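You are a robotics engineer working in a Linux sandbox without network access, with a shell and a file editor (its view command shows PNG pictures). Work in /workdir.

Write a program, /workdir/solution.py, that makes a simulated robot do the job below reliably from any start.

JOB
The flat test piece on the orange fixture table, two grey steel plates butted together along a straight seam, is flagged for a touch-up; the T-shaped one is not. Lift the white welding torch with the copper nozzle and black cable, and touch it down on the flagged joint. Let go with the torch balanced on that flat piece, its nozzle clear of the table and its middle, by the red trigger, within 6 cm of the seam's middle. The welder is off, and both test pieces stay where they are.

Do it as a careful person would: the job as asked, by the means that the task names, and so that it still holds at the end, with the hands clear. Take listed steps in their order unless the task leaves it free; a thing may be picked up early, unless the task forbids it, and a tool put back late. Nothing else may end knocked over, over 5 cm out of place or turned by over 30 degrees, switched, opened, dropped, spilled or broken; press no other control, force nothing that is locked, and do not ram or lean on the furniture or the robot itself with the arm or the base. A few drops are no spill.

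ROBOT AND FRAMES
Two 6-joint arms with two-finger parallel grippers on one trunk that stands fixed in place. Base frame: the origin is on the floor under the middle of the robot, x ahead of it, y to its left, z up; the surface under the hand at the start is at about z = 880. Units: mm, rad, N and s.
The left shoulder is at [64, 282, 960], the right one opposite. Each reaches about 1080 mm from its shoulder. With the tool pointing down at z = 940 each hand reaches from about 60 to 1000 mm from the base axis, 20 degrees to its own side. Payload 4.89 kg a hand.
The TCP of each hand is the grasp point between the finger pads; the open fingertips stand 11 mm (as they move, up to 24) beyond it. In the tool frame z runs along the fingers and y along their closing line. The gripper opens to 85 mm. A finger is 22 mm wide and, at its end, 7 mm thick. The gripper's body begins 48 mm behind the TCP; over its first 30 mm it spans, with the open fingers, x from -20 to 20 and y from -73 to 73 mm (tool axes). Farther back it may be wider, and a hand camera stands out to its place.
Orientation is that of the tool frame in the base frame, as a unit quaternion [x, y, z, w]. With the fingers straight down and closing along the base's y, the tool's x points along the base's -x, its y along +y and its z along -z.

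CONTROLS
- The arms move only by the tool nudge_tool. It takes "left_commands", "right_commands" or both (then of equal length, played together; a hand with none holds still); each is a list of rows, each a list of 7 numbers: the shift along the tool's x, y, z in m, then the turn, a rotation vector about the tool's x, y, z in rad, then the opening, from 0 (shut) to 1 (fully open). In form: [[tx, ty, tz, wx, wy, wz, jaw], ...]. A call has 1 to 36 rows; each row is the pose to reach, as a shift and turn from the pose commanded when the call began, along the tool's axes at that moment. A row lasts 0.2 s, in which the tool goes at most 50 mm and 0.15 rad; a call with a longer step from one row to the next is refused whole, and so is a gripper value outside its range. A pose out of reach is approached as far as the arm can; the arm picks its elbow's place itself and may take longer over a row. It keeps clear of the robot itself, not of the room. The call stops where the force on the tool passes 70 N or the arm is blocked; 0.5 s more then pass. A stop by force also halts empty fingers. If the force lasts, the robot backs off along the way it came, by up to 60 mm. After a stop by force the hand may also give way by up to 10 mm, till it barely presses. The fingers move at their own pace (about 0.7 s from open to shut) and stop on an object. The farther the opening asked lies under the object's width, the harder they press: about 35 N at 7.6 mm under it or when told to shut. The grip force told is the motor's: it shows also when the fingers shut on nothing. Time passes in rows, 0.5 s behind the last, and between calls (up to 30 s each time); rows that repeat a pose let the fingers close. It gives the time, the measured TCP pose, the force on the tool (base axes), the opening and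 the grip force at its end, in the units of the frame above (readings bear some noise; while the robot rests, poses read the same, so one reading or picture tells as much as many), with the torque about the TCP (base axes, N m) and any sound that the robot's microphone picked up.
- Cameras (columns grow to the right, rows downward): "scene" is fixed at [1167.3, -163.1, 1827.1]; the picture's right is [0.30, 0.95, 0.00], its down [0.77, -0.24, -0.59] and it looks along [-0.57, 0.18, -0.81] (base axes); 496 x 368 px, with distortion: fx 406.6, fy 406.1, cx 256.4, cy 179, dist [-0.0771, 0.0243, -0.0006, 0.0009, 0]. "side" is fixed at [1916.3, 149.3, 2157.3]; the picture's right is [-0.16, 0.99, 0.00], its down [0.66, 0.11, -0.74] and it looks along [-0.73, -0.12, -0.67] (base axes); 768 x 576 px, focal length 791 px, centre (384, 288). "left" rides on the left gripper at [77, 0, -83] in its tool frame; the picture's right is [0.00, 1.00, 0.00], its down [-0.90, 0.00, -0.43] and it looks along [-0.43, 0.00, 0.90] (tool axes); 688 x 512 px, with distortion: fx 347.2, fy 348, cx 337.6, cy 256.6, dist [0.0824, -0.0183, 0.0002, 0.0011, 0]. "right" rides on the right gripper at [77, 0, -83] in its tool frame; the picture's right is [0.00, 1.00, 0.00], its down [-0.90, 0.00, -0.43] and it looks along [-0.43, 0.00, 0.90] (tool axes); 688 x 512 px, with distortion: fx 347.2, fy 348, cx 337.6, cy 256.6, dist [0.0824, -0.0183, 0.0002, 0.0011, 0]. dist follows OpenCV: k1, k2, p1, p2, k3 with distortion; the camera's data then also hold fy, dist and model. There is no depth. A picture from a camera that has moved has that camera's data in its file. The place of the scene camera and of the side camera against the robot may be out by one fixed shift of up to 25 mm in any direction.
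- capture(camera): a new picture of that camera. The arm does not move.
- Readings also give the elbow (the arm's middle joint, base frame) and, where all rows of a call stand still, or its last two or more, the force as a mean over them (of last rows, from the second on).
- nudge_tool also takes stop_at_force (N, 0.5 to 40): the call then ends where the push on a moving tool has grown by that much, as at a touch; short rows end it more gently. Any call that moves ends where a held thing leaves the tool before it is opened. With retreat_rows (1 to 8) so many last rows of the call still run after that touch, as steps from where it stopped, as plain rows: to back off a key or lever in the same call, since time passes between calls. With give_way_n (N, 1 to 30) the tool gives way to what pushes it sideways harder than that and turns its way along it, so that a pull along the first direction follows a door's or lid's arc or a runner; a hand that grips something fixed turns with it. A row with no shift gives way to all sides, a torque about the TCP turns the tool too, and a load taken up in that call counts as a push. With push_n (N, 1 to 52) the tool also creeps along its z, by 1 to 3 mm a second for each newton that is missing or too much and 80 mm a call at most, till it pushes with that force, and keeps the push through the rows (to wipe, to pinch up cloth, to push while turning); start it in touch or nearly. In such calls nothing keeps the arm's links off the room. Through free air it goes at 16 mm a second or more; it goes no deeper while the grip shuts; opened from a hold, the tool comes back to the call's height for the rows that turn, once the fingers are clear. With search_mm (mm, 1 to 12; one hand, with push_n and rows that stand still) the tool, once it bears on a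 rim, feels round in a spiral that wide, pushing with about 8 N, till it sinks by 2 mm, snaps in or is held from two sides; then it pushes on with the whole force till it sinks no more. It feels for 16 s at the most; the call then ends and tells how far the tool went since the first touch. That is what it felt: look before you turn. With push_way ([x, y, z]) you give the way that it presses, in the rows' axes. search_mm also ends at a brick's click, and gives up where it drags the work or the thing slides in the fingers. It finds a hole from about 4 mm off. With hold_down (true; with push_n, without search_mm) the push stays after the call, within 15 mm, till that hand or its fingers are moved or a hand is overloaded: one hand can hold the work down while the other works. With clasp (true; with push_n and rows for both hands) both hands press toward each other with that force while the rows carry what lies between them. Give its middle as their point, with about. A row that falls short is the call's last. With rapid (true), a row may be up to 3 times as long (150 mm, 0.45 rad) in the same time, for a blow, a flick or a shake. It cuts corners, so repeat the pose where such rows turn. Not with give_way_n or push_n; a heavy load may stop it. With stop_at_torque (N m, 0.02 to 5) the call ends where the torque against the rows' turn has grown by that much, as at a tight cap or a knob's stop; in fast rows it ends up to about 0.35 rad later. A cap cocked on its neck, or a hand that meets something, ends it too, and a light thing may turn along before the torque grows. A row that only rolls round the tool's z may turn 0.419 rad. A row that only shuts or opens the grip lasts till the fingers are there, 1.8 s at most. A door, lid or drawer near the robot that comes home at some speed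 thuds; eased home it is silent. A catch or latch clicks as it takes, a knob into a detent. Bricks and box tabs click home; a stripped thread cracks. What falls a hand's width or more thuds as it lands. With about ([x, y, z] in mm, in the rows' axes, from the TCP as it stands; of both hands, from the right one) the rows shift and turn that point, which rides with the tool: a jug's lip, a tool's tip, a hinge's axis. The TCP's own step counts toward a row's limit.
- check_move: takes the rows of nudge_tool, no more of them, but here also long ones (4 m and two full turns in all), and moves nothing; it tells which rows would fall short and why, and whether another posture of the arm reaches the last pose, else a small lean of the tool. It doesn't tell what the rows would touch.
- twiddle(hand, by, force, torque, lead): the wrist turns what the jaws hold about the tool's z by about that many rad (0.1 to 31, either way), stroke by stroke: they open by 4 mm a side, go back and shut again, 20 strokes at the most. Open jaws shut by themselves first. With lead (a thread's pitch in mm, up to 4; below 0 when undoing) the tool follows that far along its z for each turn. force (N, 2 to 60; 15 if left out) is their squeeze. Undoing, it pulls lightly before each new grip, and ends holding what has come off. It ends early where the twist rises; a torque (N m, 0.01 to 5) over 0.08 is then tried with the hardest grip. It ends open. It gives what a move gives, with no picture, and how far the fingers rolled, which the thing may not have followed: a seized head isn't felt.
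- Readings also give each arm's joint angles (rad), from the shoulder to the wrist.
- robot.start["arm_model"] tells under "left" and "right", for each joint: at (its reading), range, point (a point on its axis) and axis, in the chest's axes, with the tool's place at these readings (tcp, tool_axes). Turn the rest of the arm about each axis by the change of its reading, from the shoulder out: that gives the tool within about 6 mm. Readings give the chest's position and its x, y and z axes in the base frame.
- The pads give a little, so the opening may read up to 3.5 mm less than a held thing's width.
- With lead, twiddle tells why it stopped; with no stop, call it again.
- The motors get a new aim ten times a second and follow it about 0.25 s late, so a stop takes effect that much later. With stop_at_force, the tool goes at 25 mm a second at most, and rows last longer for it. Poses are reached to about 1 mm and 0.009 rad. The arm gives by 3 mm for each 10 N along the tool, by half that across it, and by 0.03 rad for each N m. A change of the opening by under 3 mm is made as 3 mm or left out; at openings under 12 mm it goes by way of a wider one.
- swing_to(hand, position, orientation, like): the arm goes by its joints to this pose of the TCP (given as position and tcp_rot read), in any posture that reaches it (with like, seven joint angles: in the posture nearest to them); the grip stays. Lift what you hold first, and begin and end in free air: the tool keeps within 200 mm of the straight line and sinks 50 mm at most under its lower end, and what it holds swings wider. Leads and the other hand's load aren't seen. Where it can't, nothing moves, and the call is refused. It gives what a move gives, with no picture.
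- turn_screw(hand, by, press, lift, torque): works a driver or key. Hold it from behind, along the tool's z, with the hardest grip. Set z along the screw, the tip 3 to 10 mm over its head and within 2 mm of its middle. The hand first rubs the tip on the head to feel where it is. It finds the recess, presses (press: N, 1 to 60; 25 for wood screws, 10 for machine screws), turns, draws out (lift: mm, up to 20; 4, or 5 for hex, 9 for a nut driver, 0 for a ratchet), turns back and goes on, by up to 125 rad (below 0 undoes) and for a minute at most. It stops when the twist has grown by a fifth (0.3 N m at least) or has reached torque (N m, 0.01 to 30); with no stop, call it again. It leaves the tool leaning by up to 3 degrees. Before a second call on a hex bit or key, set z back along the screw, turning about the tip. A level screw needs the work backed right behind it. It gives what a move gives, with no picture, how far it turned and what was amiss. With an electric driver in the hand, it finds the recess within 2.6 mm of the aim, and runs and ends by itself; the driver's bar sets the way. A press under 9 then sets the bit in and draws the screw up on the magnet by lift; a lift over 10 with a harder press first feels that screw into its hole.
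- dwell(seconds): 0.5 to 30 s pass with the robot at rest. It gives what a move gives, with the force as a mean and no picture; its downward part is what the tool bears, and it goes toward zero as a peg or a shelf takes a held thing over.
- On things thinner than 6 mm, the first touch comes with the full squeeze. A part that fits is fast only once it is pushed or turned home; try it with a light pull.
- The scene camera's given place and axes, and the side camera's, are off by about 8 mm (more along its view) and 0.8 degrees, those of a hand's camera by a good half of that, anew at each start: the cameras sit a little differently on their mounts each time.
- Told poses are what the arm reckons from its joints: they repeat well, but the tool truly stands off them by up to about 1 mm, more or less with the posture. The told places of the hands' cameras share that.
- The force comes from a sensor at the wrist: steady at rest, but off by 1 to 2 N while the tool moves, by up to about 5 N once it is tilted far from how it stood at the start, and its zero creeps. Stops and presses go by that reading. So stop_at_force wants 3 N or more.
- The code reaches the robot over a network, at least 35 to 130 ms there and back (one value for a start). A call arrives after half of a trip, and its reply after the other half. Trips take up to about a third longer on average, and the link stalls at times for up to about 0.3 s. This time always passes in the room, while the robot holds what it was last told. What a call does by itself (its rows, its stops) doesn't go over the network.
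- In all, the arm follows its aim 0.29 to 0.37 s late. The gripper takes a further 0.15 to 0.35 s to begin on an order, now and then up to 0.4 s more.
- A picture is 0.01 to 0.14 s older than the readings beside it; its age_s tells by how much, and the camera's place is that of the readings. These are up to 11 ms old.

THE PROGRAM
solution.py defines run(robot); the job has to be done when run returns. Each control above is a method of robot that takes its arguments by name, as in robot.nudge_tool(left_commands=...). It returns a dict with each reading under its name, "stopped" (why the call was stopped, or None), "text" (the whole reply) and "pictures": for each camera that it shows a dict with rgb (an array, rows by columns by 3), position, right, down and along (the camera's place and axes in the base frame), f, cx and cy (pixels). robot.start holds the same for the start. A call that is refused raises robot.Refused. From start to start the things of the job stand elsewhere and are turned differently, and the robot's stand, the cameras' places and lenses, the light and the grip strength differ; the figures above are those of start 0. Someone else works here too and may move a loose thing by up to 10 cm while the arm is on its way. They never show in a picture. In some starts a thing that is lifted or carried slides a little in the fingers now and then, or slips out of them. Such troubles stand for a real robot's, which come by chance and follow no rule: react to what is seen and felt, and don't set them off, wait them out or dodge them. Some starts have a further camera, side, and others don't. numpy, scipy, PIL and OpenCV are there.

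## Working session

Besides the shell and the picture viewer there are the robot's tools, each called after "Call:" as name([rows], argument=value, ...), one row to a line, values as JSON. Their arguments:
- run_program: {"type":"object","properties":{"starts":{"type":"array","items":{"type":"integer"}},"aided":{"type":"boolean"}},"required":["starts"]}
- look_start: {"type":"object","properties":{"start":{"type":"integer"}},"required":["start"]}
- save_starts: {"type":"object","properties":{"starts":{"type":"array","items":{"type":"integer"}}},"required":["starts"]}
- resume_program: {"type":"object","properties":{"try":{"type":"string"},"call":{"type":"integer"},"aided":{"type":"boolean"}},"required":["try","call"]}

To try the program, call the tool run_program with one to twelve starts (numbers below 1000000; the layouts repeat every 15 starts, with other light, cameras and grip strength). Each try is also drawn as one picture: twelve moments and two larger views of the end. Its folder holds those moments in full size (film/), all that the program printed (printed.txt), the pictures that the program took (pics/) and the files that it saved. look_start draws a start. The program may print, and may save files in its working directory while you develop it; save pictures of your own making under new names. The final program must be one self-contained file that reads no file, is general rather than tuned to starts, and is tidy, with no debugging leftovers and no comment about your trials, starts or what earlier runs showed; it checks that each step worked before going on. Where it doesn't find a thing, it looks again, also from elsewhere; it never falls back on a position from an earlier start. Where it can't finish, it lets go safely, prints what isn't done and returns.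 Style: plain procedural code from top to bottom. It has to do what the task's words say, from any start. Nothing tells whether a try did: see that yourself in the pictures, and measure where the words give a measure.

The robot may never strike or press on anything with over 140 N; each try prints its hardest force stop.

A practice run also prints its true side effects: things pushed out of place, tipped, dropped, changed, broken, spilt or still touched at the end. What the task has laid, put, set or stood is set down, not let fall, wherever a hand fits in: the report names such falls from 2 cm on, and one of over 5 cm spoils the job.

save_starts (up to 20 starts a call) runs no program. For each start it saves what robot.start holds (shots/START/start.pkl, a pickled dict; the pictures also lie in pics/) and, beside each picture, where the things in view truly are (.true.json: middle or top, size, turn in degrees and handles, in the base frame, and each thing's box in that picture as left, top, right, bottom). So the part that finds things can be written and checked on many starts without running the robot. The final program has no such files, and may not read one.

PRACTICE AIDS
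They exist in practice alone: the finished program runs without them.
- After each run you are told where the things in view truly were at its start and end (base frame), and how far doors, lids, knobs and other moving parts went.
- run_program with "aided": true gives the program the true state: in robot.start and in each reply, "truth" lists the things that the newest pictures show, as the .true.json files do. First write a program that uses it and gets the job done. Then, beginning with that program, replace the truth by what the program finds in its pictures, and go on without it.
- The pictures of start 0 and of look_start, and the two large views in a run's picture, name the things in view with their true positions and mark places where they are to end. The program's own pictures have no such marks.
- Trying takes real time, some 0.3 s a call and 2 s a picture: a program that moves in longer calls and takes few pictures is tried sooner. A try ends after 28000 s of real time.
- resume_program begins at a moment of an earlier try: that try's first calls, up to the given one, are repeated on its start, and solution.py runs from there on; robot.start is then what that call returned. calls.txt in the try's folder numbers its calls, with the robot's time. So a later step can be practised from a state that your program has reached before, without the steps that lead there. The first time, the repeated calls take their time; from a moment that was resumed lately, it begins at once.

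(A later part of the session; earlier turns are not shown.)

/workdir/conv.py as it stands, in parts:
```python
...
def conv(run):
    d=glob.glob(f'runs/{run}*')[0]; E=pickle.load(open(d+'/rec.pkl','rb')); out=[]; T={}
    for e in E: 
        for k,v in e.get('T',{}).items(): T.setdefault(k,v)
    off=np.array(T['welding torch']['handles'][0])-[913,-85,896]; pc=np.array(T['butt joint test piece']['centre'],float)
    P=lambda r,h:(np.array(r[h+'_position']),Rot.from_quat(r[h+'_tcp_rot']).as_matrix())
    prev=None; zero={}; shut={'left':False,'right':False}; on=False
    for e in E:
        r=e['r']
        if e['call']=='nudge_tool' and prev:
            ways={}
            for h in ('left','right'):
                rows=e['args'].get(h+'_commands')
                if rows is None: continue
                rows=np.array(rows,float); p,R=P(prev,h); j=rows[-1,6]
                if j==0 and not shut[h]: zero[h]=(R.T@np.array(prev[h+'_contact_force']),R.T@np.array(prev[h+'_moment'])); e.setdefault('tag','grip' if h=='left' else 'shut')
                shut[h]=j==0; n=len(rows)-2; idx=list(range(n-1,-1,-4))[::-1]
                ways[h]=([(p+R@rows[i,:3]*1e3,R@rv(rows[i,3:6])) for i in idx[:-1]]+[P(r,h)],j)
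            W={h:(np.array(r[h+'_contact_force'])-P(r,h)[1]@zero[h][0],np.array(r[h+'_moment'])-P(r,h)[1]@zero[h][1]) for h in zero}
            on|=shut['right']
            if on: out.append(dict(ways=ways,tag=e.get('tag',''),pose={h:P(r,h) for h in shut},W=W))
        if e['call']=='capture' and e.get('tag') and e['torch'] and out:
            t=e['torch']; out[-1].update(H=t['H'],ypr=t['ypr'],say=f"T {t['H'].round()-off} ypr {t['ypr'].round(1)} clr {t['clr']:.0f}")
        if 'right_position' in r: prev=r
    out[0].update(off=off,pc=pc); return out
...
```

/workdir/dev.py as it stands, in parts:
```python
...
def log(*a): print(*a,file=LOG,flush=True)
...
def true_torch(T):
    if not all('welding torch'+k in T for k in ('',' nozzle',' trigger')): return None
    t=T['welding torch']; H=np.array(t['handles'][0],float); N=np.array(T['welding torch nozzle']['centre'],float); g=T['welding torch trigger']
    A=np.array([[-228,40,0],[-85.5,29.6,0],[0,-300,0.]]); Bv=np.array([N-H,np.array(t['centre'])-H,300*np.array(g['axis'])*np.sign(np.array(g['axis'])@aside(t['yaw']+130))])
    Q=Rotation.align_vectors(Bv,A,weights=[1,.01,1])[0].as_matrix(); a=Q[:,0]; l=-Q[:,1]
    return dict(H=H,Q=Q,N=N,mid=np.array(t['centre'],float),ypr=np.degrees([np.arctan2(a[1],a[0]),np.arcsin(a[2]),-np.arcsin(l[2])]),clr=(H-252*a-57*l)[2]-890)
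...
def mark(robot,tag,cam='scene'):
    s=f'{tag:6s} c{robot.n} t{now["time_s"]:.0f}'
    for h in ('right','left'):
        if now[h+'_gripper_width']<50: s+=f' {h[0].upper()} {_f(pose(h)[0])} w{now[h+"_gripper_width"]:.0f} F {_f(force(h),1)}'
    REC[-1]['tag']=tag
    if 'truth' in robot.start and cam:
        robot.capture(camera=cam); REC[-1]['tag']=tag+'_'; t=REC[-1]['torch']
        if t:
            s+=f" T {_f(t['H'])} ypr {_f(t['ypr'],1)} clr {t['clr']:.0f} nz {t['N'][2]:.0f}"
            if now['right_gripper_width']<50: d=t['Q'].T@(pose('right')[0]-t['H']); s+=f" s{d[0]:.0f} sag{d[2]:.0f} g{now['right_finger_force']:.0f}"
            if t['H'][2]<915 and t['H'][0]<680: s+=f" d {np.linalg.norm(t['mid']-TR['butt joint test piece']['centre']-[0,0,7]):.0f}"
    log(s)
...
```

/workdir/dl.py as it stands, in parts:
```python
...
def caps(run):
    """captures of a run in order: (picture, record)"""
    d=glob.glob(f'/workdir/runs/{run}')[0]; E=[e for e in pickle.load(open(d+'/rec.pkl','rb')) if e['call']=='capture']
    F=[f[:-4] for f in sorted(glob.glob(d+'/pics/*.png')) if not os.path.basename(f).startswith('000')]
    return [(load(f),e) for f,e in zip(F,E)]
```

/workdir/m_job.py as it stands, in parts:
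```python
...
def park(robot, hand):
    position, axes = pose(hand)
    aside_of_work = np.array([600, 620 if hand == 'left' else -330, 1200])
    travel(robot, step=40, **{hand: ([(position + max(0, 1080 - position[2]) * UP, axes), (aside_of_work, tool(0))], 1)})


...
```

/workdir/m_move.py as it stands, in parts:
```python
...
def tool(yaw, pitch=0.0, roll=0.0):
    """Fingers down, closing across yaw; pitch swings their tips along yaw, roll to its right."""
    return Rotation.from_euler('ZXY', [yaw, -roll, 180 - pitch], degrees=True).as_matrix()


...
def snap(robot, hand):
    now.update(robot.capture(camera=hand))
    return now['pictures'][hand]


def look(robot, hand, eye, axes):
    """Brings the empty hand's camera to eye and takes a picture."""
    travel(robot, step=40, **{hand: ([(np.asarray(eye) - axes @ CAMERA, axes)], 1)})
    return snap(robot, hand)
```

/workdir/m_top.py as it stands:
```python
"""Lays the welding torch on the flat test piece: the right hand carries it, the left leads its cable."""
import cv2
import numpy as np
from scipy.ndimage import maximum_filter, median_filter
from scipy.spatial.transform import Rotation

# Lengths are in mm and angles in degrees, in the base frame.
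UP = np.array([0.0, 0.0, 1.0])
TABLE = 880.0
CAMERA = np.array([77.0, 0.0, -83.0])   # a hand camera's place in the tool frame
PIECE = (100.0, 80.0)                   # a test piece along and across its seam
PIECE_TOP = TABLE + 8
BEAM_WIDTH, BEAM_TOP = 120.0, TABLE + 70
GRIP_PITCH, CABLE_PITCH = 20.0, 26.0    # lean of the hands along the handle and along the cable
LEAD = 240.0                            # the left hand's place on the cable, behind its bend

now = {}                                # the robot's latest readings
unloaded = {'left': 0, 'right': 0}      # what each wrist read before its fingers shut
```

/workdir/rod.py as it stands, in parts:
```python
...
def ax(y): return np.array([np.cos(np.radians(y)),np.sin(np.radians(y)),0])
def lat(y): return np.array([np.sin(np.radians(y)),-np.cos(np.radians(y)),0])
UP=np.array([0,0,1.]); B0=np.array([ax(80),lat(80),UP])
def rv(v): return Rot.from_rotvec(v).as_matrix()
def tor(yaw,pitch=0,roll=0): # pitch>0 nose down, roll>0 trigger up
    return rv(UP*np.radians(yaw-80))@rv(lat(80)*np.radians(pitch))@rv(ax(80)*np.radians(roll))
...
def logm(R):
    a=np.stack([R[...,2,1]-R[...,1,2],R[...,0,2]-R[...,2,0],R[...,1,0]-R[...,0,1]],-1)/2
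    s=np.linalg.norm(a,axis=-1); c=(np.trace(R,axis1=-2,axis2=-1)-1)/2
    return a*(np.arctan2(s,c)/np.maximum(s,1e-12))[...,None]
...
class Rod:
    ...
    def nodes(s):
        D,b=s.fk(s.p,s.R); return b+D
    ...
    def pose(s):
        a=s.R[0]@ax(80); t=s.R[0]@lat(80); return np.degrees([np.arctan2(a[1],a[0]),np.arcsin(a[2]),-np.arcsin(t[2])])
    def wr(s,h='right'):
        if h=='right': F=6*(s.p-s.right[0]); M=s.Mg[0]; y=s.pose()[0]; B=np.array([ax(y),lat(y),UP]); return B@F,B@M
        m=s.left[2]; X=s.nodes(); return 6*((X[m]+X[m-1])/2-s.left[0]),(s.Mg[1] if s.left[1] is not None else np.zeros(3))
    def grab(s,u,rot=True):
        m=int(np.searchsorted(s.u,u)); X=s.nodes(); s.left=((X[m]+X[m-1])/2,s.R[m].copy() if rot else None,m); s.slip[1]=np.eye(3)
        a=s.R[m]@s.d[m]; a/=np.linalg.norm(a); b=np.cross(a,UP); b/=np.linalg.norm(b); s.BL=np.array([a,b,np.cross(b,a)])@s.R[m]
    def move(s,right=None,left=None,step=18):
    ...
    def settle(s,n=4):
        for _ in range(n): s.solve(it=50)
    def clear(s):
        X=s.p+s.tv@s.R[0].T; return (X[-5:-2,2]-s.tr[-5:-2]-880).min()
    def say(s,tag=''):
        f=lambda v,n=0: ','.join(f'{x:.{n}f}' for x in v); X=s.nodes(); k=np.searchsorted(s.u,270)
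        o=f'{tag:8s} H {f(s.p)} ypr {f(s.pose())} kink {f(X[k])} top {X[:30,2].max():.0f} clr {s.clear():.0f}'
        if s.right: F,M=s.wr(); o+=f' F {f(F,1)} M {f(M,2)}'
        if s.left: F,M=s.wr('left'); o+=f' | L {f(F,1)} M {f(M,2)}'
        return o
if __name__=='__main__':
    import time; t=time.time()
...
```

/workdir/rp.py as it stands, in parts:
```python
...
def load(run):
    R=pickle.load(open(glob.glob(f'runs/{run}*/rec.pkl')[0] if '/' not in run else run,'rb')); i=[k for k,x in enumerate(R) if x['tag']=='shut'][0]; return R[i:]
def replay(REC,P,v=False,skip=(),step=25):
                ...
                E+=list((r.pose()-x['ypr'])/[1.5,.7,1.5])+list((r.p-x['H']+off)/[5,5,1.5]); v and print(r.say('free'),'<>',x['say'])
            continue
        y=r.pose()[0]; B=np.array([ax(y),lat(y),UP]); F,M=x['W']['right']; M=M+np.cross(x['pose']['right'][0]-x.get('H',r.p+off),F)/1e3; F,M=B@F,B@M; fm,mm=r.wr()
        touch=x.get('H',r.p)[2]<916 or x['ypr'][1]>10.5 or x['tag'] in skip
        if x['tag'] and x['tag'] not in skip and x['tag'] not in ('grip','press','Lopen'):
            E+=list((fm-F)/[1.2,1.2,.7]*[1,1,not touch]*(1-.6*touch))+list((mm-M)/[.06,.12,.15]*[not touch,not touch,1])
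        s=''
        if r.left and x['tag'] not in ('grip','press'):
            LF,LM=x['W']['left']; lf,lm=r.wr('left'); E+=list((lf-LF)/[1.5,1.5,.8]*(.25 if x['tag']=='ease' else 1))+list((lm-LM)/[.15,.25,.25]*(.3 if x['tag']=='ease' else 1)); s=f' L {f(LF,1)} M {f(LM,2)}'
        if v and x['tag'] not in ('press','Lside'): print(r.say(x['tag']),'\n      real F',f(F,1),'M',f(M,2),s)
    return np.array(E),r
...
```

View /tmp/a.png

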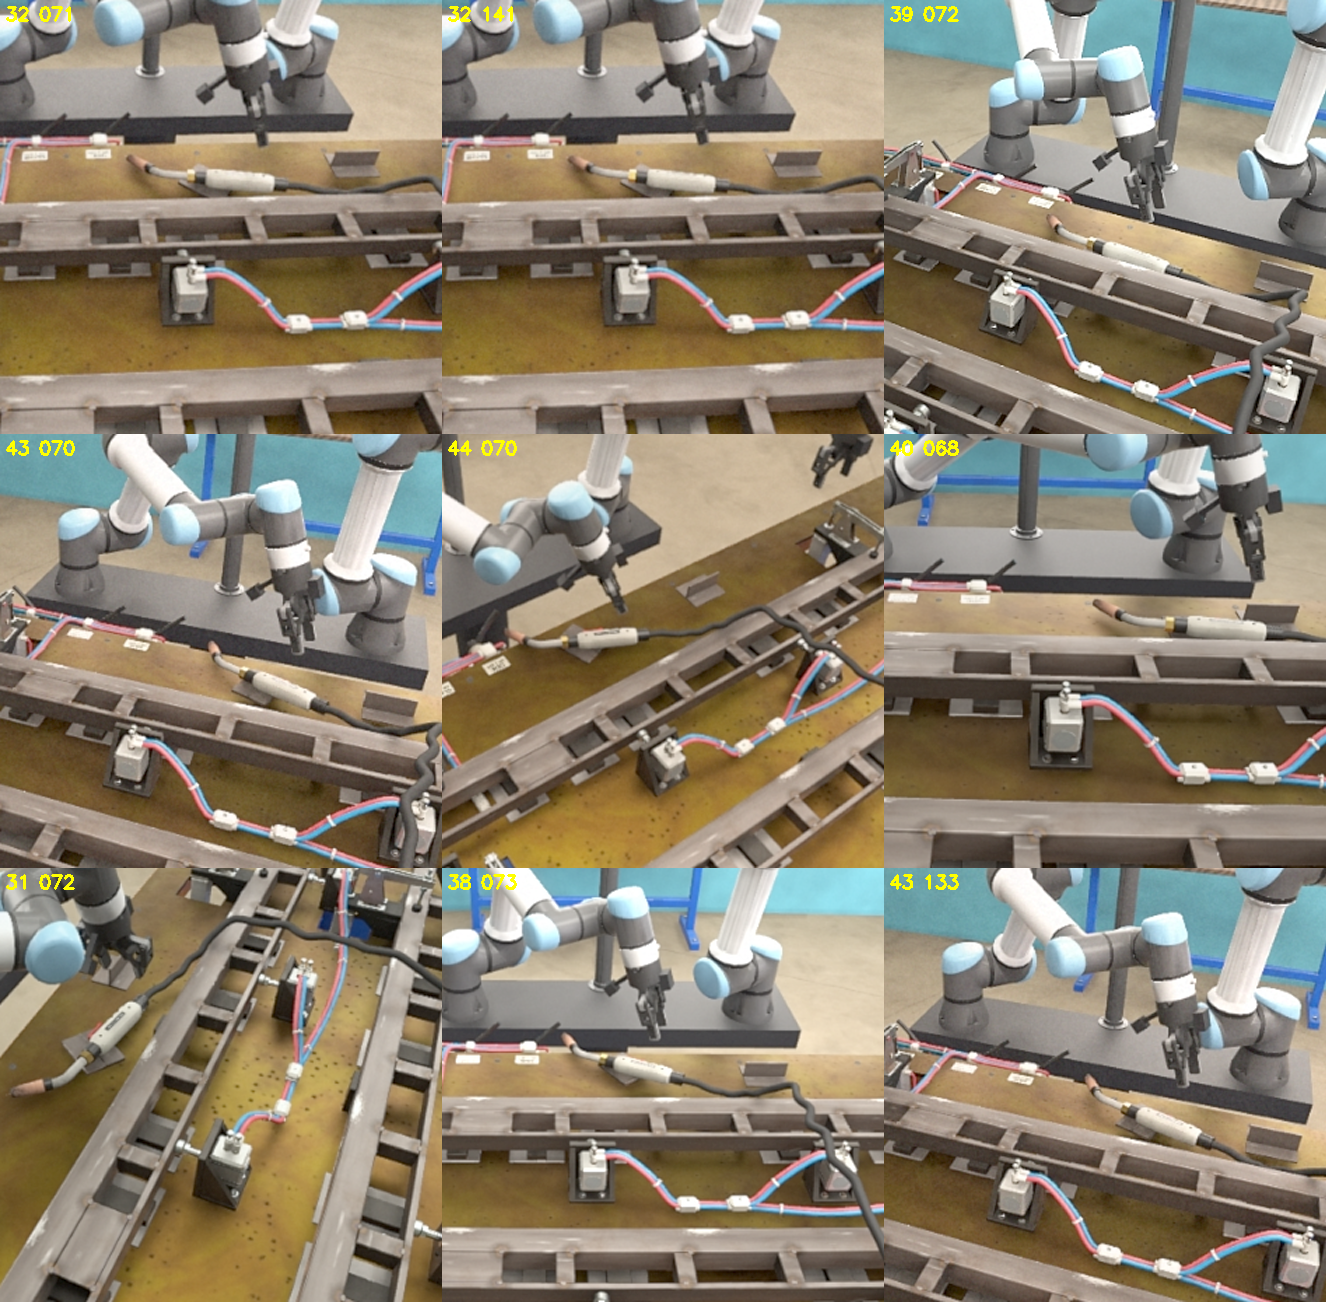

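```bash
cd /workdir; cat > rp2.py <<'E'
from rod import *
import pickle,sys,glob,json,time
def conv(run):
    d=glob.glob(f'runs/{run}')[0]; E=pickle.load(open(d+'/rec.pkl','rb')); out=[]; T={}
    for e in E:
        for k,v in e.get('T',{}).items(): T.setdefault(k,v)
    off=np.round((np.array(T['welding torch']['handles'][0])-[913,-85,896])/50)*50; pc=np.array(T['butt joint test piece']['centre'],float)
    P=lambda r,h:(np.array(r[h+'_position']),Rot.from_quat(r[h+'_tcp_rot']).as_matrix())
    prev=None; zero={}; shut={'left':False,'right':False}
    for e in E:
        r=e['r']
        if e['call']=='nudge_tool' and prev:
            ways={}; tag=e.get('tag','')
            for h in ('left','right'):
                rows=e['args'].get(h+'_commands')
                if rows is None: continue
                rows=np.array(rows,float); p,R=P(prev,h); j=rows[-1,6]
                if j==0 and not shut[h]:
                    zero[h]=(R.T@np.array(prev[h+'_contact_force']),R.T@np.array(prev[h+'_moment'])); tag='grip' if h=='left' else 'shut'
                    if h=='left' and r['left_gripper_width']<8: tag='miss'
                was=shut[h]; shut[h]=j==0; n=len(rows)-2; idx=list(range(n-1,-1,-4))[::-1]
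                if r['stopped']: idx=[i for i in idx if i<int(r['stopped'].split('row ')[1].split()[0].strip(':'))-1]+[0]; shut[h]=False
                if was or shut[h]: ways[h]=([(p+R@rows[i,:3]*1e3,R@rv(rows[i,3:6])) for i in idx[:-1]]+[P(r,h)],j)
            W={h:(np.array(r[h+'_contact_force'])-P(r,h)[1]@zero[h][0],np.array(r[h+'_moment'])-P(r,h)[1]@zero[h][1]) for h in zero}
            if ways or (out and tag): out.append(dict(ways=ways,tag=tag,pose={h:P(r,h) for h in shut},W=W))
        if e['call']=='capture' and e.get('tag') and e['torch'] and out:
            t=e['torch']; out[-1].update(H=t['H'],ypr=t['ypr'],clr=t['clr'],tag=e['tag'][:-1])
        if 'right_position' in r: prev=r
    out[0].update(off=off,pc=pc); return out
f=lambda v,n=0: ','.join(f'{x:.{n}f}' for x in v)
def replay(REC,P,v=0,step=28,attempts=9,stop=None):
    off=REC[0]['off']; r=Rod((REC[0]['pc']-off)[:2],**P); r.pc=REC[0]['pc']-off; r.settle(2); r.KR=np.full(3,1e5); r.TR=np.full(3,1e4); E=[]; r.out=[]
    rel=lambda x:(x['pose']['right'][1].T@(x['H']-x['pose']['right'][0]),x['pose']['right'][1].T@tor(*x['ypr']))
    for i,x in enumerate(REC):
        w=x['ways']; rw=w.get('right'); lw=w.get('left')
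        if x['tag']=='shut':
            if len(r.out)>=attempts or 'H' not in x: break
            if not r.right: r.right=(r.p.copy(),r.R[0].copy())
            r.move((x['H']-off,tor(*x['ypr'])),step=step); last=rel(x); continue
        if x['tag']=='grip':
            X=r.nodes(); G=x['pose']['left'][0]-off-[0,0,2]; j=np.interp(G[0],X[6:25,0],r.u[6:25]); r.grab(j)
            g=np.array([np.interp(j,r.u,X[:,k]) for k in range(3)]); E+=[(g[1]-G[1])/12,(g[2]-G[2])/6]; v and print('  cable',g.round(),G.round())
            p,R=lw[0][-1]; lrel=(R.T@(r.left[0]+[0,G[1]-g[1],G[2]-g[2]]+off-p),R.T@r.left[1]); continue
        if lw and lw[1]>.1 and r.left: r.left=None; r.settle(3)
        if rw and rw[1]>.1 and r.right: r.right=None; r.settle(6)
        if r.right and (rw or (lw and r.left)):
            nx=next((y for y in REC[i:i+3] if 'H' in y and y['tag'] not in ('free','shut')),None); new=rel(nx) if nx else last; n=len((rw or lw)[0])
            for k in range(n):
                u=(k+1)/n; a=b=None
                if rw: p,R=rw[0][k]; a=(p-off+R@(last[0]*(1-u)+new[0]*u),R@last[1]@rv(logm(last[1].T@new[1])*u))
                if lw and r.left: p,R=lw[0][k]; b=(p-off+R@lrel[0],R@lrel[1])
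                r.move(a,b,step=step)
            if rw: last=new
        if x['tag']==stop: break
        if 'H' not in x: continue
        if x['tag']=='free':
            E+=list((r.pose()-x['ypr'])/[1.2,.5,1.5])+list((r.p-x['H']+off)/[5,5,1.5])+[(r.clear()-x['clr'])/2]; r.out.append(f"{f(r.pose(),1)} c{r.clear():.0f} <> {f(x['ypr'],1)} c{x['clr']:.0f}"); v and print(r.say('free'),'<>',r.out[-1]); continue
        y=r.pose()[0]; B=np.array([ax(y),lat(y),UP]); F,M=x['W']['right']; M=M+np.cross(x['pose']['right'][0]-x['H'],F)/1e3; F,M=B@F,B@M; fm,mm=r.wr()
        touch=x['H'][2]<916 or x['clr']<3
        if not touch: E+=list((fm-F)/[1.2,1.2,.8])+list((mm-M)/[.07,.12,.15])
        s=''
        if r.left and x['tag']!='press':
            LF,LM=x['W']['left']; lf,lm=r.wr('left'); E+=list((lf-LF)/[1.5,1.5,1])+list((lm-LM)/[.15,.25,.25]); s=f' L {f(LF,1)} M {f(LM,2)}'
        if v and x['tag']!='press': print(r.say(x['tag']),'\n      real F',f(F,1),'M',f(M,2),s)
    return np.array(E),r
RUNS=['022_start12','022_start4','023_start19','023_start27']+[f'027_start{s}' for s in (31,32,35,37,38,39,40,41,43,44)]
def loss(E): return 1e9 if E is None else np.log1p(E**2/2).sum()*2
if __name__=='__main__':
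    P=json.load(open(sys.argv[1]))
    for run in sys.argv[2:] or RUNS:
        t=time.time(); E,r=replay(conv(run),P,len(sys.argv)>2); print(run,f'{loss(E)/len(E):.2f} {time.time()-t:.0f}s',' | '.join(r.out),flush=True)
E
python3 rp2.py par.json > /tmp/o1.txt 2>&1 & python3 rp2.py par.json 027_start43 027_start32; wait; cat /tmp/o1.txt
```

```text
stage    H 409,31,977 ypr 29,8,9 kink 738,155,1020 top 1020 clr 62 F 11.4,4.8,-12.9 M 0.26,-0.50,-0.62 
      real F 9.8,4.0,-12.5 M 0.45,-0.19,-0.20 
  cable [ 972.  133. 1008.] [972. 122. 995.]
over     H 453,334,1016 ypr 75,15,9 kink 594,645,1097 top 1097 clr 70 F -0.2,-0.1,-13.1 M -0.07,-0.41,0.10 | L 11.4,-7.9,-0.4 M -0.26,0.07,-1.13 
      real F 0.7,1.3,-11.9 M -0.05,0.10,-0.10  L 12.7,-14.2,-1.0 M -0.33,-1.13,-1.35
down     H 534,244,910 ypr 75,5,7 kink 677,552,978 top 986 clr 6 F -3.1,-1.4,-5.9 M -0.22,-0.41,0.11 | L 2.4,0.9,3.4 M 0.19,-0.68,-0.45 
      real F 1.3,0.0,-8.4 M -0.17,-0.26,0.04  L -0.8,-1.0,6.5 M 0.25,-0.02,-0.37
Lup      H 534,245,905 ypr 75,0,6 kink 688,534,988 top 1042 clr 16 F -0.6,0.8,-2.0 M -0.19,0.33,-0.28 
      real F 0.3,3.5,5.6 M -0.33,0.18,-0.89 
free     H 536,244,905 ypr 73,0,-4 kink 688,537,988 top 1040 clr 9 <> 73.1,0.4,-4.4 c9 <> 64.6,4.1,-3.4 c-2
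stage    H 409,116,988 ypr 29,8,-3 kink 719,280,1047 top 1047 clr 60 F 7.7,0.9,-12.6 M 0.27,-0.44,0.21 
      real F 7.1,2.4,-12.0 M 0.35,-0.24,-0.09 
  cable [ 972.  298. 1041.] [ 972.  198. 1030.]
over     H 452,333,1033 ypr 75,7,-3 kink 571,658,1095 top 1095 clr 108 F -2.1,-1.9,-13.4 M -0.09,-0.35,0.52 | L 15.6,-7.0,-2.1 M -0.40,0.06,-1.39 
      real F 0.4,0.0,-11.5 M -0.12,0.12,0.08  L 12.6,-11.4,-0.1 M -0.20,-0.97,-0.97
down     H 534,247,919 ypr 75,6,-6 kink 658,566,987 top 991 clr -1 F -1.9,-1.2,-9.7 M 0.11,-1.15,0.70 | L 1.4,2.1,7.8 M 0.21,-0.77,-0.52 
      real F -0.4,-1.3,-10.8 M 0.19,-0.43,0.28  L 4.2,-2.2,6.2 M -0.32,-0.71,-0.73
Lup      H 535,247,906 ypr 75,2,-5 kink 685,543,986 top 1047 clr 4 F 0.7,1.1,-5.0 M 0.03,-0.14,-0.26 
      real F 1.2,0.9,5.1 M 0.18,-0.18,-0.57 
free     H 537,247,904 ypr 73,-0,-5 kink 685,542,987 top 1046 clr 9 <> 73.3,-0.0,-5.2 c9 <> 70.1,0.9,-3.4 c9
027_start43 2.02 3s 73.1,0.4,-4.4 c9 <> 64.6,4.1,-3.4 c-2 | 73.3,-0.0,-5.2 c9 <> 70.1,0.9,-3.4 c9
stage    H 408,34,973 ypr 28,9,6 kink 737,155,1020 top 1020 clr 50 F 11.5,4.8,-12.9 M 0.29,-0.59,-0.61 
      real F 9.8,2.6,-12.7 M 0.32,-0.29,-0.25 
  cable [ 970.  132. 1009.] [970. 130. 998.]
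over     H 487,266,1016 ypr 83,12,6 kink 587,593,1091 top 1091 clr 79 F -1.4,-0.9,-13.0 M -0.13,-0.31,0.22 | L 11.5,-5.8,-0.5 M -0.24,0.06,-1.16 
      real F -1.1,0.1,-11.9 M -0.14,0.33,-0.01  L 13.2,-9.9,-1.0 M -0.27,-1.06,-1.26
down     H 567,179,910 ypr 83,4,6 kink 670,501,978 top 999 clr 6 F -3.2,-3.3,-6.3 M -0.26,-0.38,0.19 | L 2.4,3.5,6.8 M 0.29,-0.83,-0.50 
      real F 1.2,-3.0,-6.5 M -0.11,-0.24,0.22  L -1.4,-4.3,5.2 M -0.51,-0.80,-0.98
Lup      H 569,180,905 ypr 82,-0,6 kink 689,477,996 top 1066 clr 16 F -1.4,0.0,-2.6 M -0.23,0.41,-0.23 
      real F 0.8,0.5,3.8 M -0.31,0.13,-0.39 
free     H 571,179,905 ypr 80,1,-8 kink 689,482,998 top 1067 clr 5 <> 80.0,0.7,-7.8 c5 <> 78.4,1.0,-9.8 c3
stage    H 408,166,974 ypr 30,10,-9 kink 709,331,1061 top 1076 clr 32 F 4.8,0.5,-12.1 M 0.23,-0.28,0.27 
      real F 2.9,2.3,-11.2 M 0.41,0.14,0.03 
  cable [ 967.  323. 1076.] [ 967.  214. 1066.]
over     H 486,268,1023 ypr 82,8,-10 kink 568,604,1088 top 1092 clr 87 F -1.8,-1.5,-13.6 M -0.01,-0.45,0.39 | L 15.6,-6.5,-0.2 M -0.34,-0.07,-1.29 
      real F -1.8,0.1,-12.2 M 0.06,-0.12,0.30  L 15.0,-9.9,0.3 M -0.09,-0.24,-0.82
down     H 567,179,908 ypr 83,0,-13 kink 647,511,961 top 985 clr 4 F -2.3,-1.9,-13.0 M -0.07,-0.16,0.39 | L 0.6,2.9,7.1 M 0.32,-0.82,-0.44 
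      real F 0.0,-0.7,-12.2 M 0.11,-0.17,0.37  L -0.1,-0.1,9.6 M 0.04,0.13,-0.21
Lup      H 568,179,904 ypr 82,-1,-13 kink 672,497,975 top 1055 clr 7 F 0.9,1.6,-9.8 M -0.02,0.39,-0.36 
      real F -1.3,1.4,5.7 M 0.12,0.29,-0.77 
free     H 570,179,904 ypr 80,-2,-14 kink 671,498,975 top 1053 clr 7 <> 79.9,-1.5,-13.5 c7 <> 77.4,0.1,-16.9 c-1
027_start32 1.74 3s 80.0,0.7,-7.8 c5 <> 78.4,1.0,-9.8 c3 | 79.9,-1.5,-13.5 c7 <> 77.4,0.1,-16.9 c-1
Traceback (most recent call last):
  File "/workdir/rp2.py", line 71, in <module>
    t=time.time(); E,r=replay(conv(run),P,len(sys.argv)>2); print(run,f'{loss(E)/len(E):.2f} {time.time()-t:.0f}s',' | '.join(r.out),flush=True)
                       ~~~~~~^^^^^^^^^^^^^^^^^^^^^^^^^^^^^
  File "/workdir/rp2.py", line 58, in replay
    y=r.pose()[0]; B=np.array([ax(y),lat(y),UP]); F,M=x['W']['right']; M=M+np.cross(x['pose']['right'][0]-x['H'],F)/1e3; F,M=B@F,B@M; fm,mm=r.wr()
                                                                                                                                            ~~~~^^
  File "/workdir/rod.py", line 115, in wr
    if h=='right': F=6*(s.p-s.right[0]); M=s.Mg[0]; y=s.pose()[0]; B=np.array([ax(y),lat(y),UP]); return B@F,B@M
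                            ~~~~~~~^^^
TypeError: 'NoneType' object is not subscriptable
```

```bash
cd /workdir; python3 - <<'E'
import pickle,numpy as np,glob,json
n=0
for d in sorted(glob.glob('runs/02[2347]_start*')):
    R=pickle.load(open(d+'/rec.pkl','rb'))
    for e in R:
        t=e.get('T',{}).get('torch cable')
        if t and n<14 and (n<3 or e.get('tag')): n+=1; print(d[5:],e['n'],e.get('tag'),{k:v for k,v in t.items() if k not in('name','box')})
seen={}
for f in glob.glob('shots/*/pics/*.true.json'):
    J=json.load(open(f)); J=J if isinstance(J,list) else J.get('things',J)
    for t in J:
        if t['name'] not in seen: seen[t['name']]=(f,t)
for k,(f,t) in seen.items(): print(f[6:8],{a:b for a,b in t.items() if a not in ('box',)} if 'cable' in k or 'weld' in k.lower() and 'torch' not in k else k)
E
```

```text
022_start12 23 None {'centre': [1164.0, 129.0, 885.0], 'corners': [[1634.0, -9.0, 859.0], [1428.0, 339.0, 760.0], [484.0, 18.0, 984.0], [484.0, 18.0, 984.0]], 'top_z': 1031.0}
022_start12 25 None {'centre': [1164.0, 129.0, 885.0], 'corners': [[1634.0, -9.0, 859.0], [1428.0, 339.0, 760.0], [484.0, 18.0, 984.0], [484.0, 18.0, 984.0]], 'top_z': 1031.0}
022_start12 30 over_ {'centre': [1126.0, 318.0, 950.0], 'corners': [[1634.0, -9.0, 859.0], [662.0, 469.0, 1091.0], [530.0, 251.0, 1020.0], [1634.0, -9.0, 859.0]], 'top_z': 1098.0}
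022_start12 32 above_ {'centre': [1178.0, 298.0, 912.0], 'corners': [[1425.0, 433.0, 757.0], [731.0, 375.0, 1042.0], [600.0, 169.0, 947.0], [1634.0, -9.0, 859.0]], 'top_z': 1083.0}
022_start12 36 press_ {'centre': [1178.0, 298.0, 899.0], 'corners': [[1429.0, 433.0, 756.0], [730.0, 378.0, 1007.0], [602.0, 172.0, 916.0], [1634.0, -9.0, 859.0]], 'top_z': 1064.0}
022_start12 40 Lup_ {'centre': [1186.0, 287.0, 903.0], 'corners': [[1425.0, 435.0, 748.0], [753.0, 353.0, 1019.0], [604.0, 170.0, 916.0], [1634.0, -9.0, 859.0]], 'top_z': 1082.0}
022_start4 29 over_ {'centre': [1032.0, 245.0, 943.0], 'corners': [[1297.0, 326.0, 800.0], [575.0, 371.0, 1086.0], [413.0, 170.0, 1024.0], [1534.0, -59.0, 859.0]], 'top_z': 1099.0}
022_start4 31 above_ {'centre': [1073.0, 209.0, 909.0], 'corners': [[1304.0, 355.0, 750.0], [637.0, 284.0, 1040.0], [484.0, 88.0, 951.0], [1534.0, -59.0, 859.0]], 'top_z': 1087.0}
022_start4 33 press_ {'centre': [1077.0, 209.0, 894.0], 'corners': [[1323.0, 347.0, 734.0], [639.0, 287.0, 1000.0], [488.0, 91.0, 916.0], [1534.0, -59.0, 859.0]], 'top_z': 1065.0}
022_start4 40 Lup_ {'centre': [1089.0, 188.0, 885.0], 'corners': [[1324.0, 356.0, 730.0], [582.0, 200.0, 944.0], [487.0, 90.0, 916.0], [1534.0, -59.0, 859.0]], 'top_z': 1050.0}
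023_start19 32 over_ {'centre': [1012.0, 283.0, 954.0], 'corners': [[1298.0, 356.0, 840.0], [535.0, 394.0, 1096.0], [396.0, 182.0, 1028.0], [1534.0, -59.0, 859.0]], 'top_z': 1103.0}
023_start19 36 down_ {'centre': [1083.0, 239.0, 897.0], 'corners': [[1381.0, 388.0, 801.0], [584.0, 253.0, 980.0], [477.0, 91.0, 920.0], [1534.0, -60.0, 859.0]], 'top_z': 1018.0}
023_start19 42 press_ {'centre': [1083.0, 239.0, 893.0], 'corners': [[1381.0, 388.0, 802.0], [585.0, 254.0, 961.0], [479.0, 93.0, 905.0], [1534.0, -60.0, 859.0]], 'top_z': 1003.0}
023_start19 49 Lup_ {'centre': [1081.0, 232.0, 895.0], 'corners': [[1335.0, 391.0, 760.0], [641.0, 277.0, 989.0], [482.0, 91.0, 905.0], [1534.0, -60.0, 859.0]], 'top_z': 1058.0}
3/ welding torch
3/ butt joint test piece
3/ toggle clamp arm
3/ clamp piston rod
3/ steel beam workpiece
3/ welding torch nozzle
3/ side pusher pad
3/ T-joint test piece
3/ clamp valve lever
3/ welding torch trigger
3/ end pusher valve lever
8/ side pusher valve lever
```

```bash
cd /workdir; python3 - <<'E'
import pickle,numpy as np,glob,json
f=lambda v:','.join(f'{x:.0f}' for x in v)
for d in sorted(glob.glob('runs/02[2347]_start*')):
    R=pickle.load(open(d+'/rec.pkl','rb')); T={}
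    for e in R:
        for k,v in e.get('T',{}).items(): T.setdefault(k,v)
    off=np.round((np.array(T['welding torch']['handles'][0])-[913,-85,896])/50)*50
    if '024' in d: continue
    L=[(e['n'],e.get('tag'),e['T']['torch cable']) for e in R if 'torch cable' in e.get('T',{})]
    print(d[5:],[(n,t) for n,t,_ in L])
    for n,t,c in L:
        if n<20: print('   ',n,t,f(c['centre']-off),[f(x-off) for x in c['corners']],c['top_z'])
E
grep -l 'torch cable' -r runs/*/pics/*.json shots start0 2>/dev/null | head; ls runs
```

```text
022_start12 [(23, None), (25, None), (30, 'over_'), (32, 'above_'), (36, 'press_'), (40, 'Lup_')]
022_start4 [(22, None), (24, None), (29, 'over_'), (31, 'above_'), (33, 'press_'), (40, 'Lup_')]
023_start19 [(25, None), (27, None), (32, 'over_'), (33, None), (36, 'down_'), (42, 'press_'), (49, 'Lup_')]
023_start21 [(29, None), (31, None)]
023_start27 [(26, None), (28, None), (33, 'over_'), (34, None), (37, 'down_'), (41, 'press_'), (48, 'Lup_')]
027_start31 [(28, None), (30, None), (36, 'over_'), (37, None), (40, 'down_'), (46, 'press_'), (53, 'Lup_')]
027_start32 [(28, None), (30, None), (35, 'over_'), (36, None), (39, 'down_'), (44, 'press_'), (52, 'Lup_'), (83, None), (85, None), (87, None), (91, None), (96, 'over_'), (97, None), (100, 'down_'), (104, 'press_'), (112, 'Lup_')]
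027_start33 [(28, None), (30, None)]
027_start35 [(41, None), (43, None), (49, 'over_'), (50, None), (53, 'down_'), (58, 'press_'), (62, 'Lup_')]
027_start37 [(42, None), (44, None), (50, 'over_'), (51, None), (54, 'down_'), (60, 'press_'), (68, 'Lup_')]
027_start38 [(28, None), (30, None), (35, 'over_'), (36, None), (39, 'down_'), (45, 'press_'), (53, 'Lup_')]
027_start39 [(28, None), (30, None), (35, 'over_'), (36, None), (39, 'down_'), (44, 'press_'), (52, 'Lup_'), (81, None), (83, None), (85, None), (89, None), (94, 'over_'), (95, None), (98, 'down_'), (103, 'press_'), (110, 'Lup_')]
027_start40 [(28, None), (30, None), (36, 'over_'), (37, None), (40, 'down_'), (44, 'press_'), (50, 'Lup_')]
027_start41 [(28, None), (30, None), (36, 'over_'), (37, None), (40, 'press'), (41, 'press_'), (48, 'Lup_')]
027_start43 [(28, None), (30, None), (35, 'over_'), (36, None), (39, 'down_'), (44, 'press_'), (52, 'Lup_'), (81, None), (83, None), (88, 'over_'), (89, None), (92, 'down_'), (98, 'press_'), (106, 'Lup_')]
027_start44 [(28, None), (30, None), (35, 'over_'), (36, None), (39, 'down_'), (44, 'press_'), (51, 'Lup_'), (82, None), (84, None), (86, None), (90, None), (95, 'over_'), (96, None), (99, 'down_'), (104, 'press_'), (112, 'Lup_')]
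002_start0
003_start0
004_start0
005_start0
005_start6
005_start9
006_start6
007_start6
008_start6
009_start6
010_start6
011_start4
012_start6
013_start6
014_start6
015_start6
016_start6
017_start6
018_start6
019_start13
019_start2
019_start4
019_start5
020_start4
021_start4
022_start12
022_start4
023_start19
023_start21
023_start27
024_start21
025_start21
026_start30
027_start31
027_start32
027_start33
027_start35
027_start37
027_start38
027_start39
027_start40
027_start41
027_start43
027_start44
```

```bash
cd /workdir; cat m_top.py m_move.py m_see.py m_torch.py m_more.py m_job.py > solution.py; cat >> solution.py <<'E'
def run(robot):
    now.update(robot.start)
    for h,eye,y,p in [('left',(850,650,1500),-30,20),('left',(900,300,1500),0,20),('right',(850,-300,1500),35,20),('left',(900,330,1200),-30,10),('left',(880,200,1200),0,20),('right',(850,-100,1250),45,10)]:
        try: look(robot,h,eye,tool(y,p))
        except RuntimeError as e: log(e); snap(robot,h)
        log(REC[-1]['T'].get('torch cable'))
        if eye[0]==900 and eye[2]==1200: continue
        if h=='right' or eye[1]<400: park(robot,h)
E
cat dev.py >> solution.py
```

```text
(no output)
```

Call:
run_program(starts=[0], aided=true)

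```text
start 0: the program ran to its end; ended at 27 s after 16 calls; force stops 0; side effects: none; picture: runs/028_start0/film.png
truly, at the start (base frame, mm): welding torch middle [869.0, -164.0, 896.0], turned -50.0 degrees; butt joint test piece middle [447.0, 124.0, 884.0], turned 12.0 degrees; steel beam workpiece middle [722.0, 265.0, 925.0], turned -90.0 degrees; toggle clamp arm middle [631.0, -385.0, 1013.0], turned to -0.1 degrees (shut -3.0, open 78.0); clamp piston rod middle [540.0, -385.0, 968.0], slid to -0.1 (shut -4.0, open 50.0); T-joint test piece middle [495.0, 440.0, 902.0], turned -90.0 degrees; side pusher pad middle [807.0, 475.0, 930.0], slid to 1.0 (shut -22.0, open 3.0); side pusher pad middle [807.0, 15.0, 930.0], slid to 1.0 (shut -22.0, open 3.0); clamp valve lever middle [309.0, -256.0, 848.0], turned to 50.0 degrees (shut -50.0, open 50.0); side pusher valve lever middle [309.0, -101.0, 848.0], turned to 50.0 degrees (shut -50.0, open 50.0); welding torch nozzle middle [834.0, -303.0, 896.0], turned -50.0 degrees
truly, at the end (base frame, mm): welding torch middle [869.0, -164.0, 896.0], turned -50.0 degrees; butt joint test piece middle [447.0, 124.0, 884.0], turned 12.0 degrees; toggle clamp arm middle [631.0, -385.0, 1013.0], turned to -0.1 degrees (shut -3.0, open 78.0); clamp piston rod middle [540.0, -385.0, 968.0], slid to -0.1 (shut -4.0, open 50.0); clamp piston rod middle [540.0, 845.0, 968.0], slid to -0.1 (shut -4.0, open 50.0); side pusher pad middle [807.0, -465.0, 930.0], slid to 1.0 (shut -22.0, open 3.0); side pusher pad middle [807.0, 475.0, 930.0], slid to 1.0 (shut -22.0, open 3.0); T-joint test piece middle [495.0, 440.0, 902.0], turned -90.0 degrees; clamp piston rod middle [890.0, -385.0, 968.0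], slid to -0.1 (shut -4.0, open 50.0); welding torch nozzle middle [834.0, -303.0, 896.0], turned -50.0 degrees; side pusher pad middle [765.0, -598.0, 930.0], slid to 0.9 (shut -22.0, open 3.0); toggle clamp arm middle [981.0, -385.0, 1013.0], turned to -0.1 degrees (shut -3.0, open 78.0); end pusher pad middle [687.0, -665.0, 929.0], slid to 0.8 (shut -22.0, open 3.0)
truly, parts that move: toggle clamp arm turns from -3 (shut) to 78 (open) degrees: -0.1 at the start, -0.1 to -0.1 on the way, -0.1 at the end; clamp piston rod slides from -4 (shut) to 50 (open) mm: -0.1 at the start, -0.1 to -0.1 on the way, -0.1 at the end; side pusher pad slides from -22 (shut) to 3 (open) mm: 1 at the start, 0.9 to 1 on the way, 0.9 at the end; clamp valve lever turns from -50 (shut) to 50 (open) degrees: 50 at the start, 50 to 50 on the way, 50 at the end; side pusher valve lever turns from -50 (shut) to 50 (open) degrees: 50 at the start, 50 to 50 on the way, 50 at the end; toggle clamp arm turns from -3 (shut) to 78 (open) degrees: -0.1 at the start, -0.1 to -0.1 on the way, -0.1 at the end; toggle clamp arm turns from -3 (shut) to 78 (open) degrees: -0.1 at the start, -0.1 to -0.1 on the way, -0.1 at the end; end pusher pad slides from -22 (shut) to 3 (open) mm: 0.8 at the start, 0.8 to 0.8 on the way, 0.8 at the end
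```

```bash
cd /workdir; cat runs/028_start0/log.txt; python3 - <<'E'
import glob,cv2,numpy as np
f=[x for x in sorted(glob.glob('runs/028_start0/pics/*.png')) if '000_' not in x]; print(f)
ims=[(255*(cv2.imread(x)/255.)**.7).astype('u1') for x in f]
cv2.imwrite('/tmp/a.png',np.vstack([np.hstack(ims[i:i+2]) for i in (0,2,4)]))
E
```

```text
the left hand fell short of its aim
None
the left hand fell short of its aim
None
the right hand fell short of its aim
None
the left hand fell short of its aim
None
the left hand fell short of its aim
None
the right hand fell short of its aim
None
['runs/028_start0/pics/002_left.png', 'runs/028_start0/pics/004_left.png', 'runs/028_start0/pics/008_right.png', 'runs/028_start0/pics/012_left.png', 'runs/028_start0/pics/014_left.png', 'runs/028_start0/pics/018_right.png']
```

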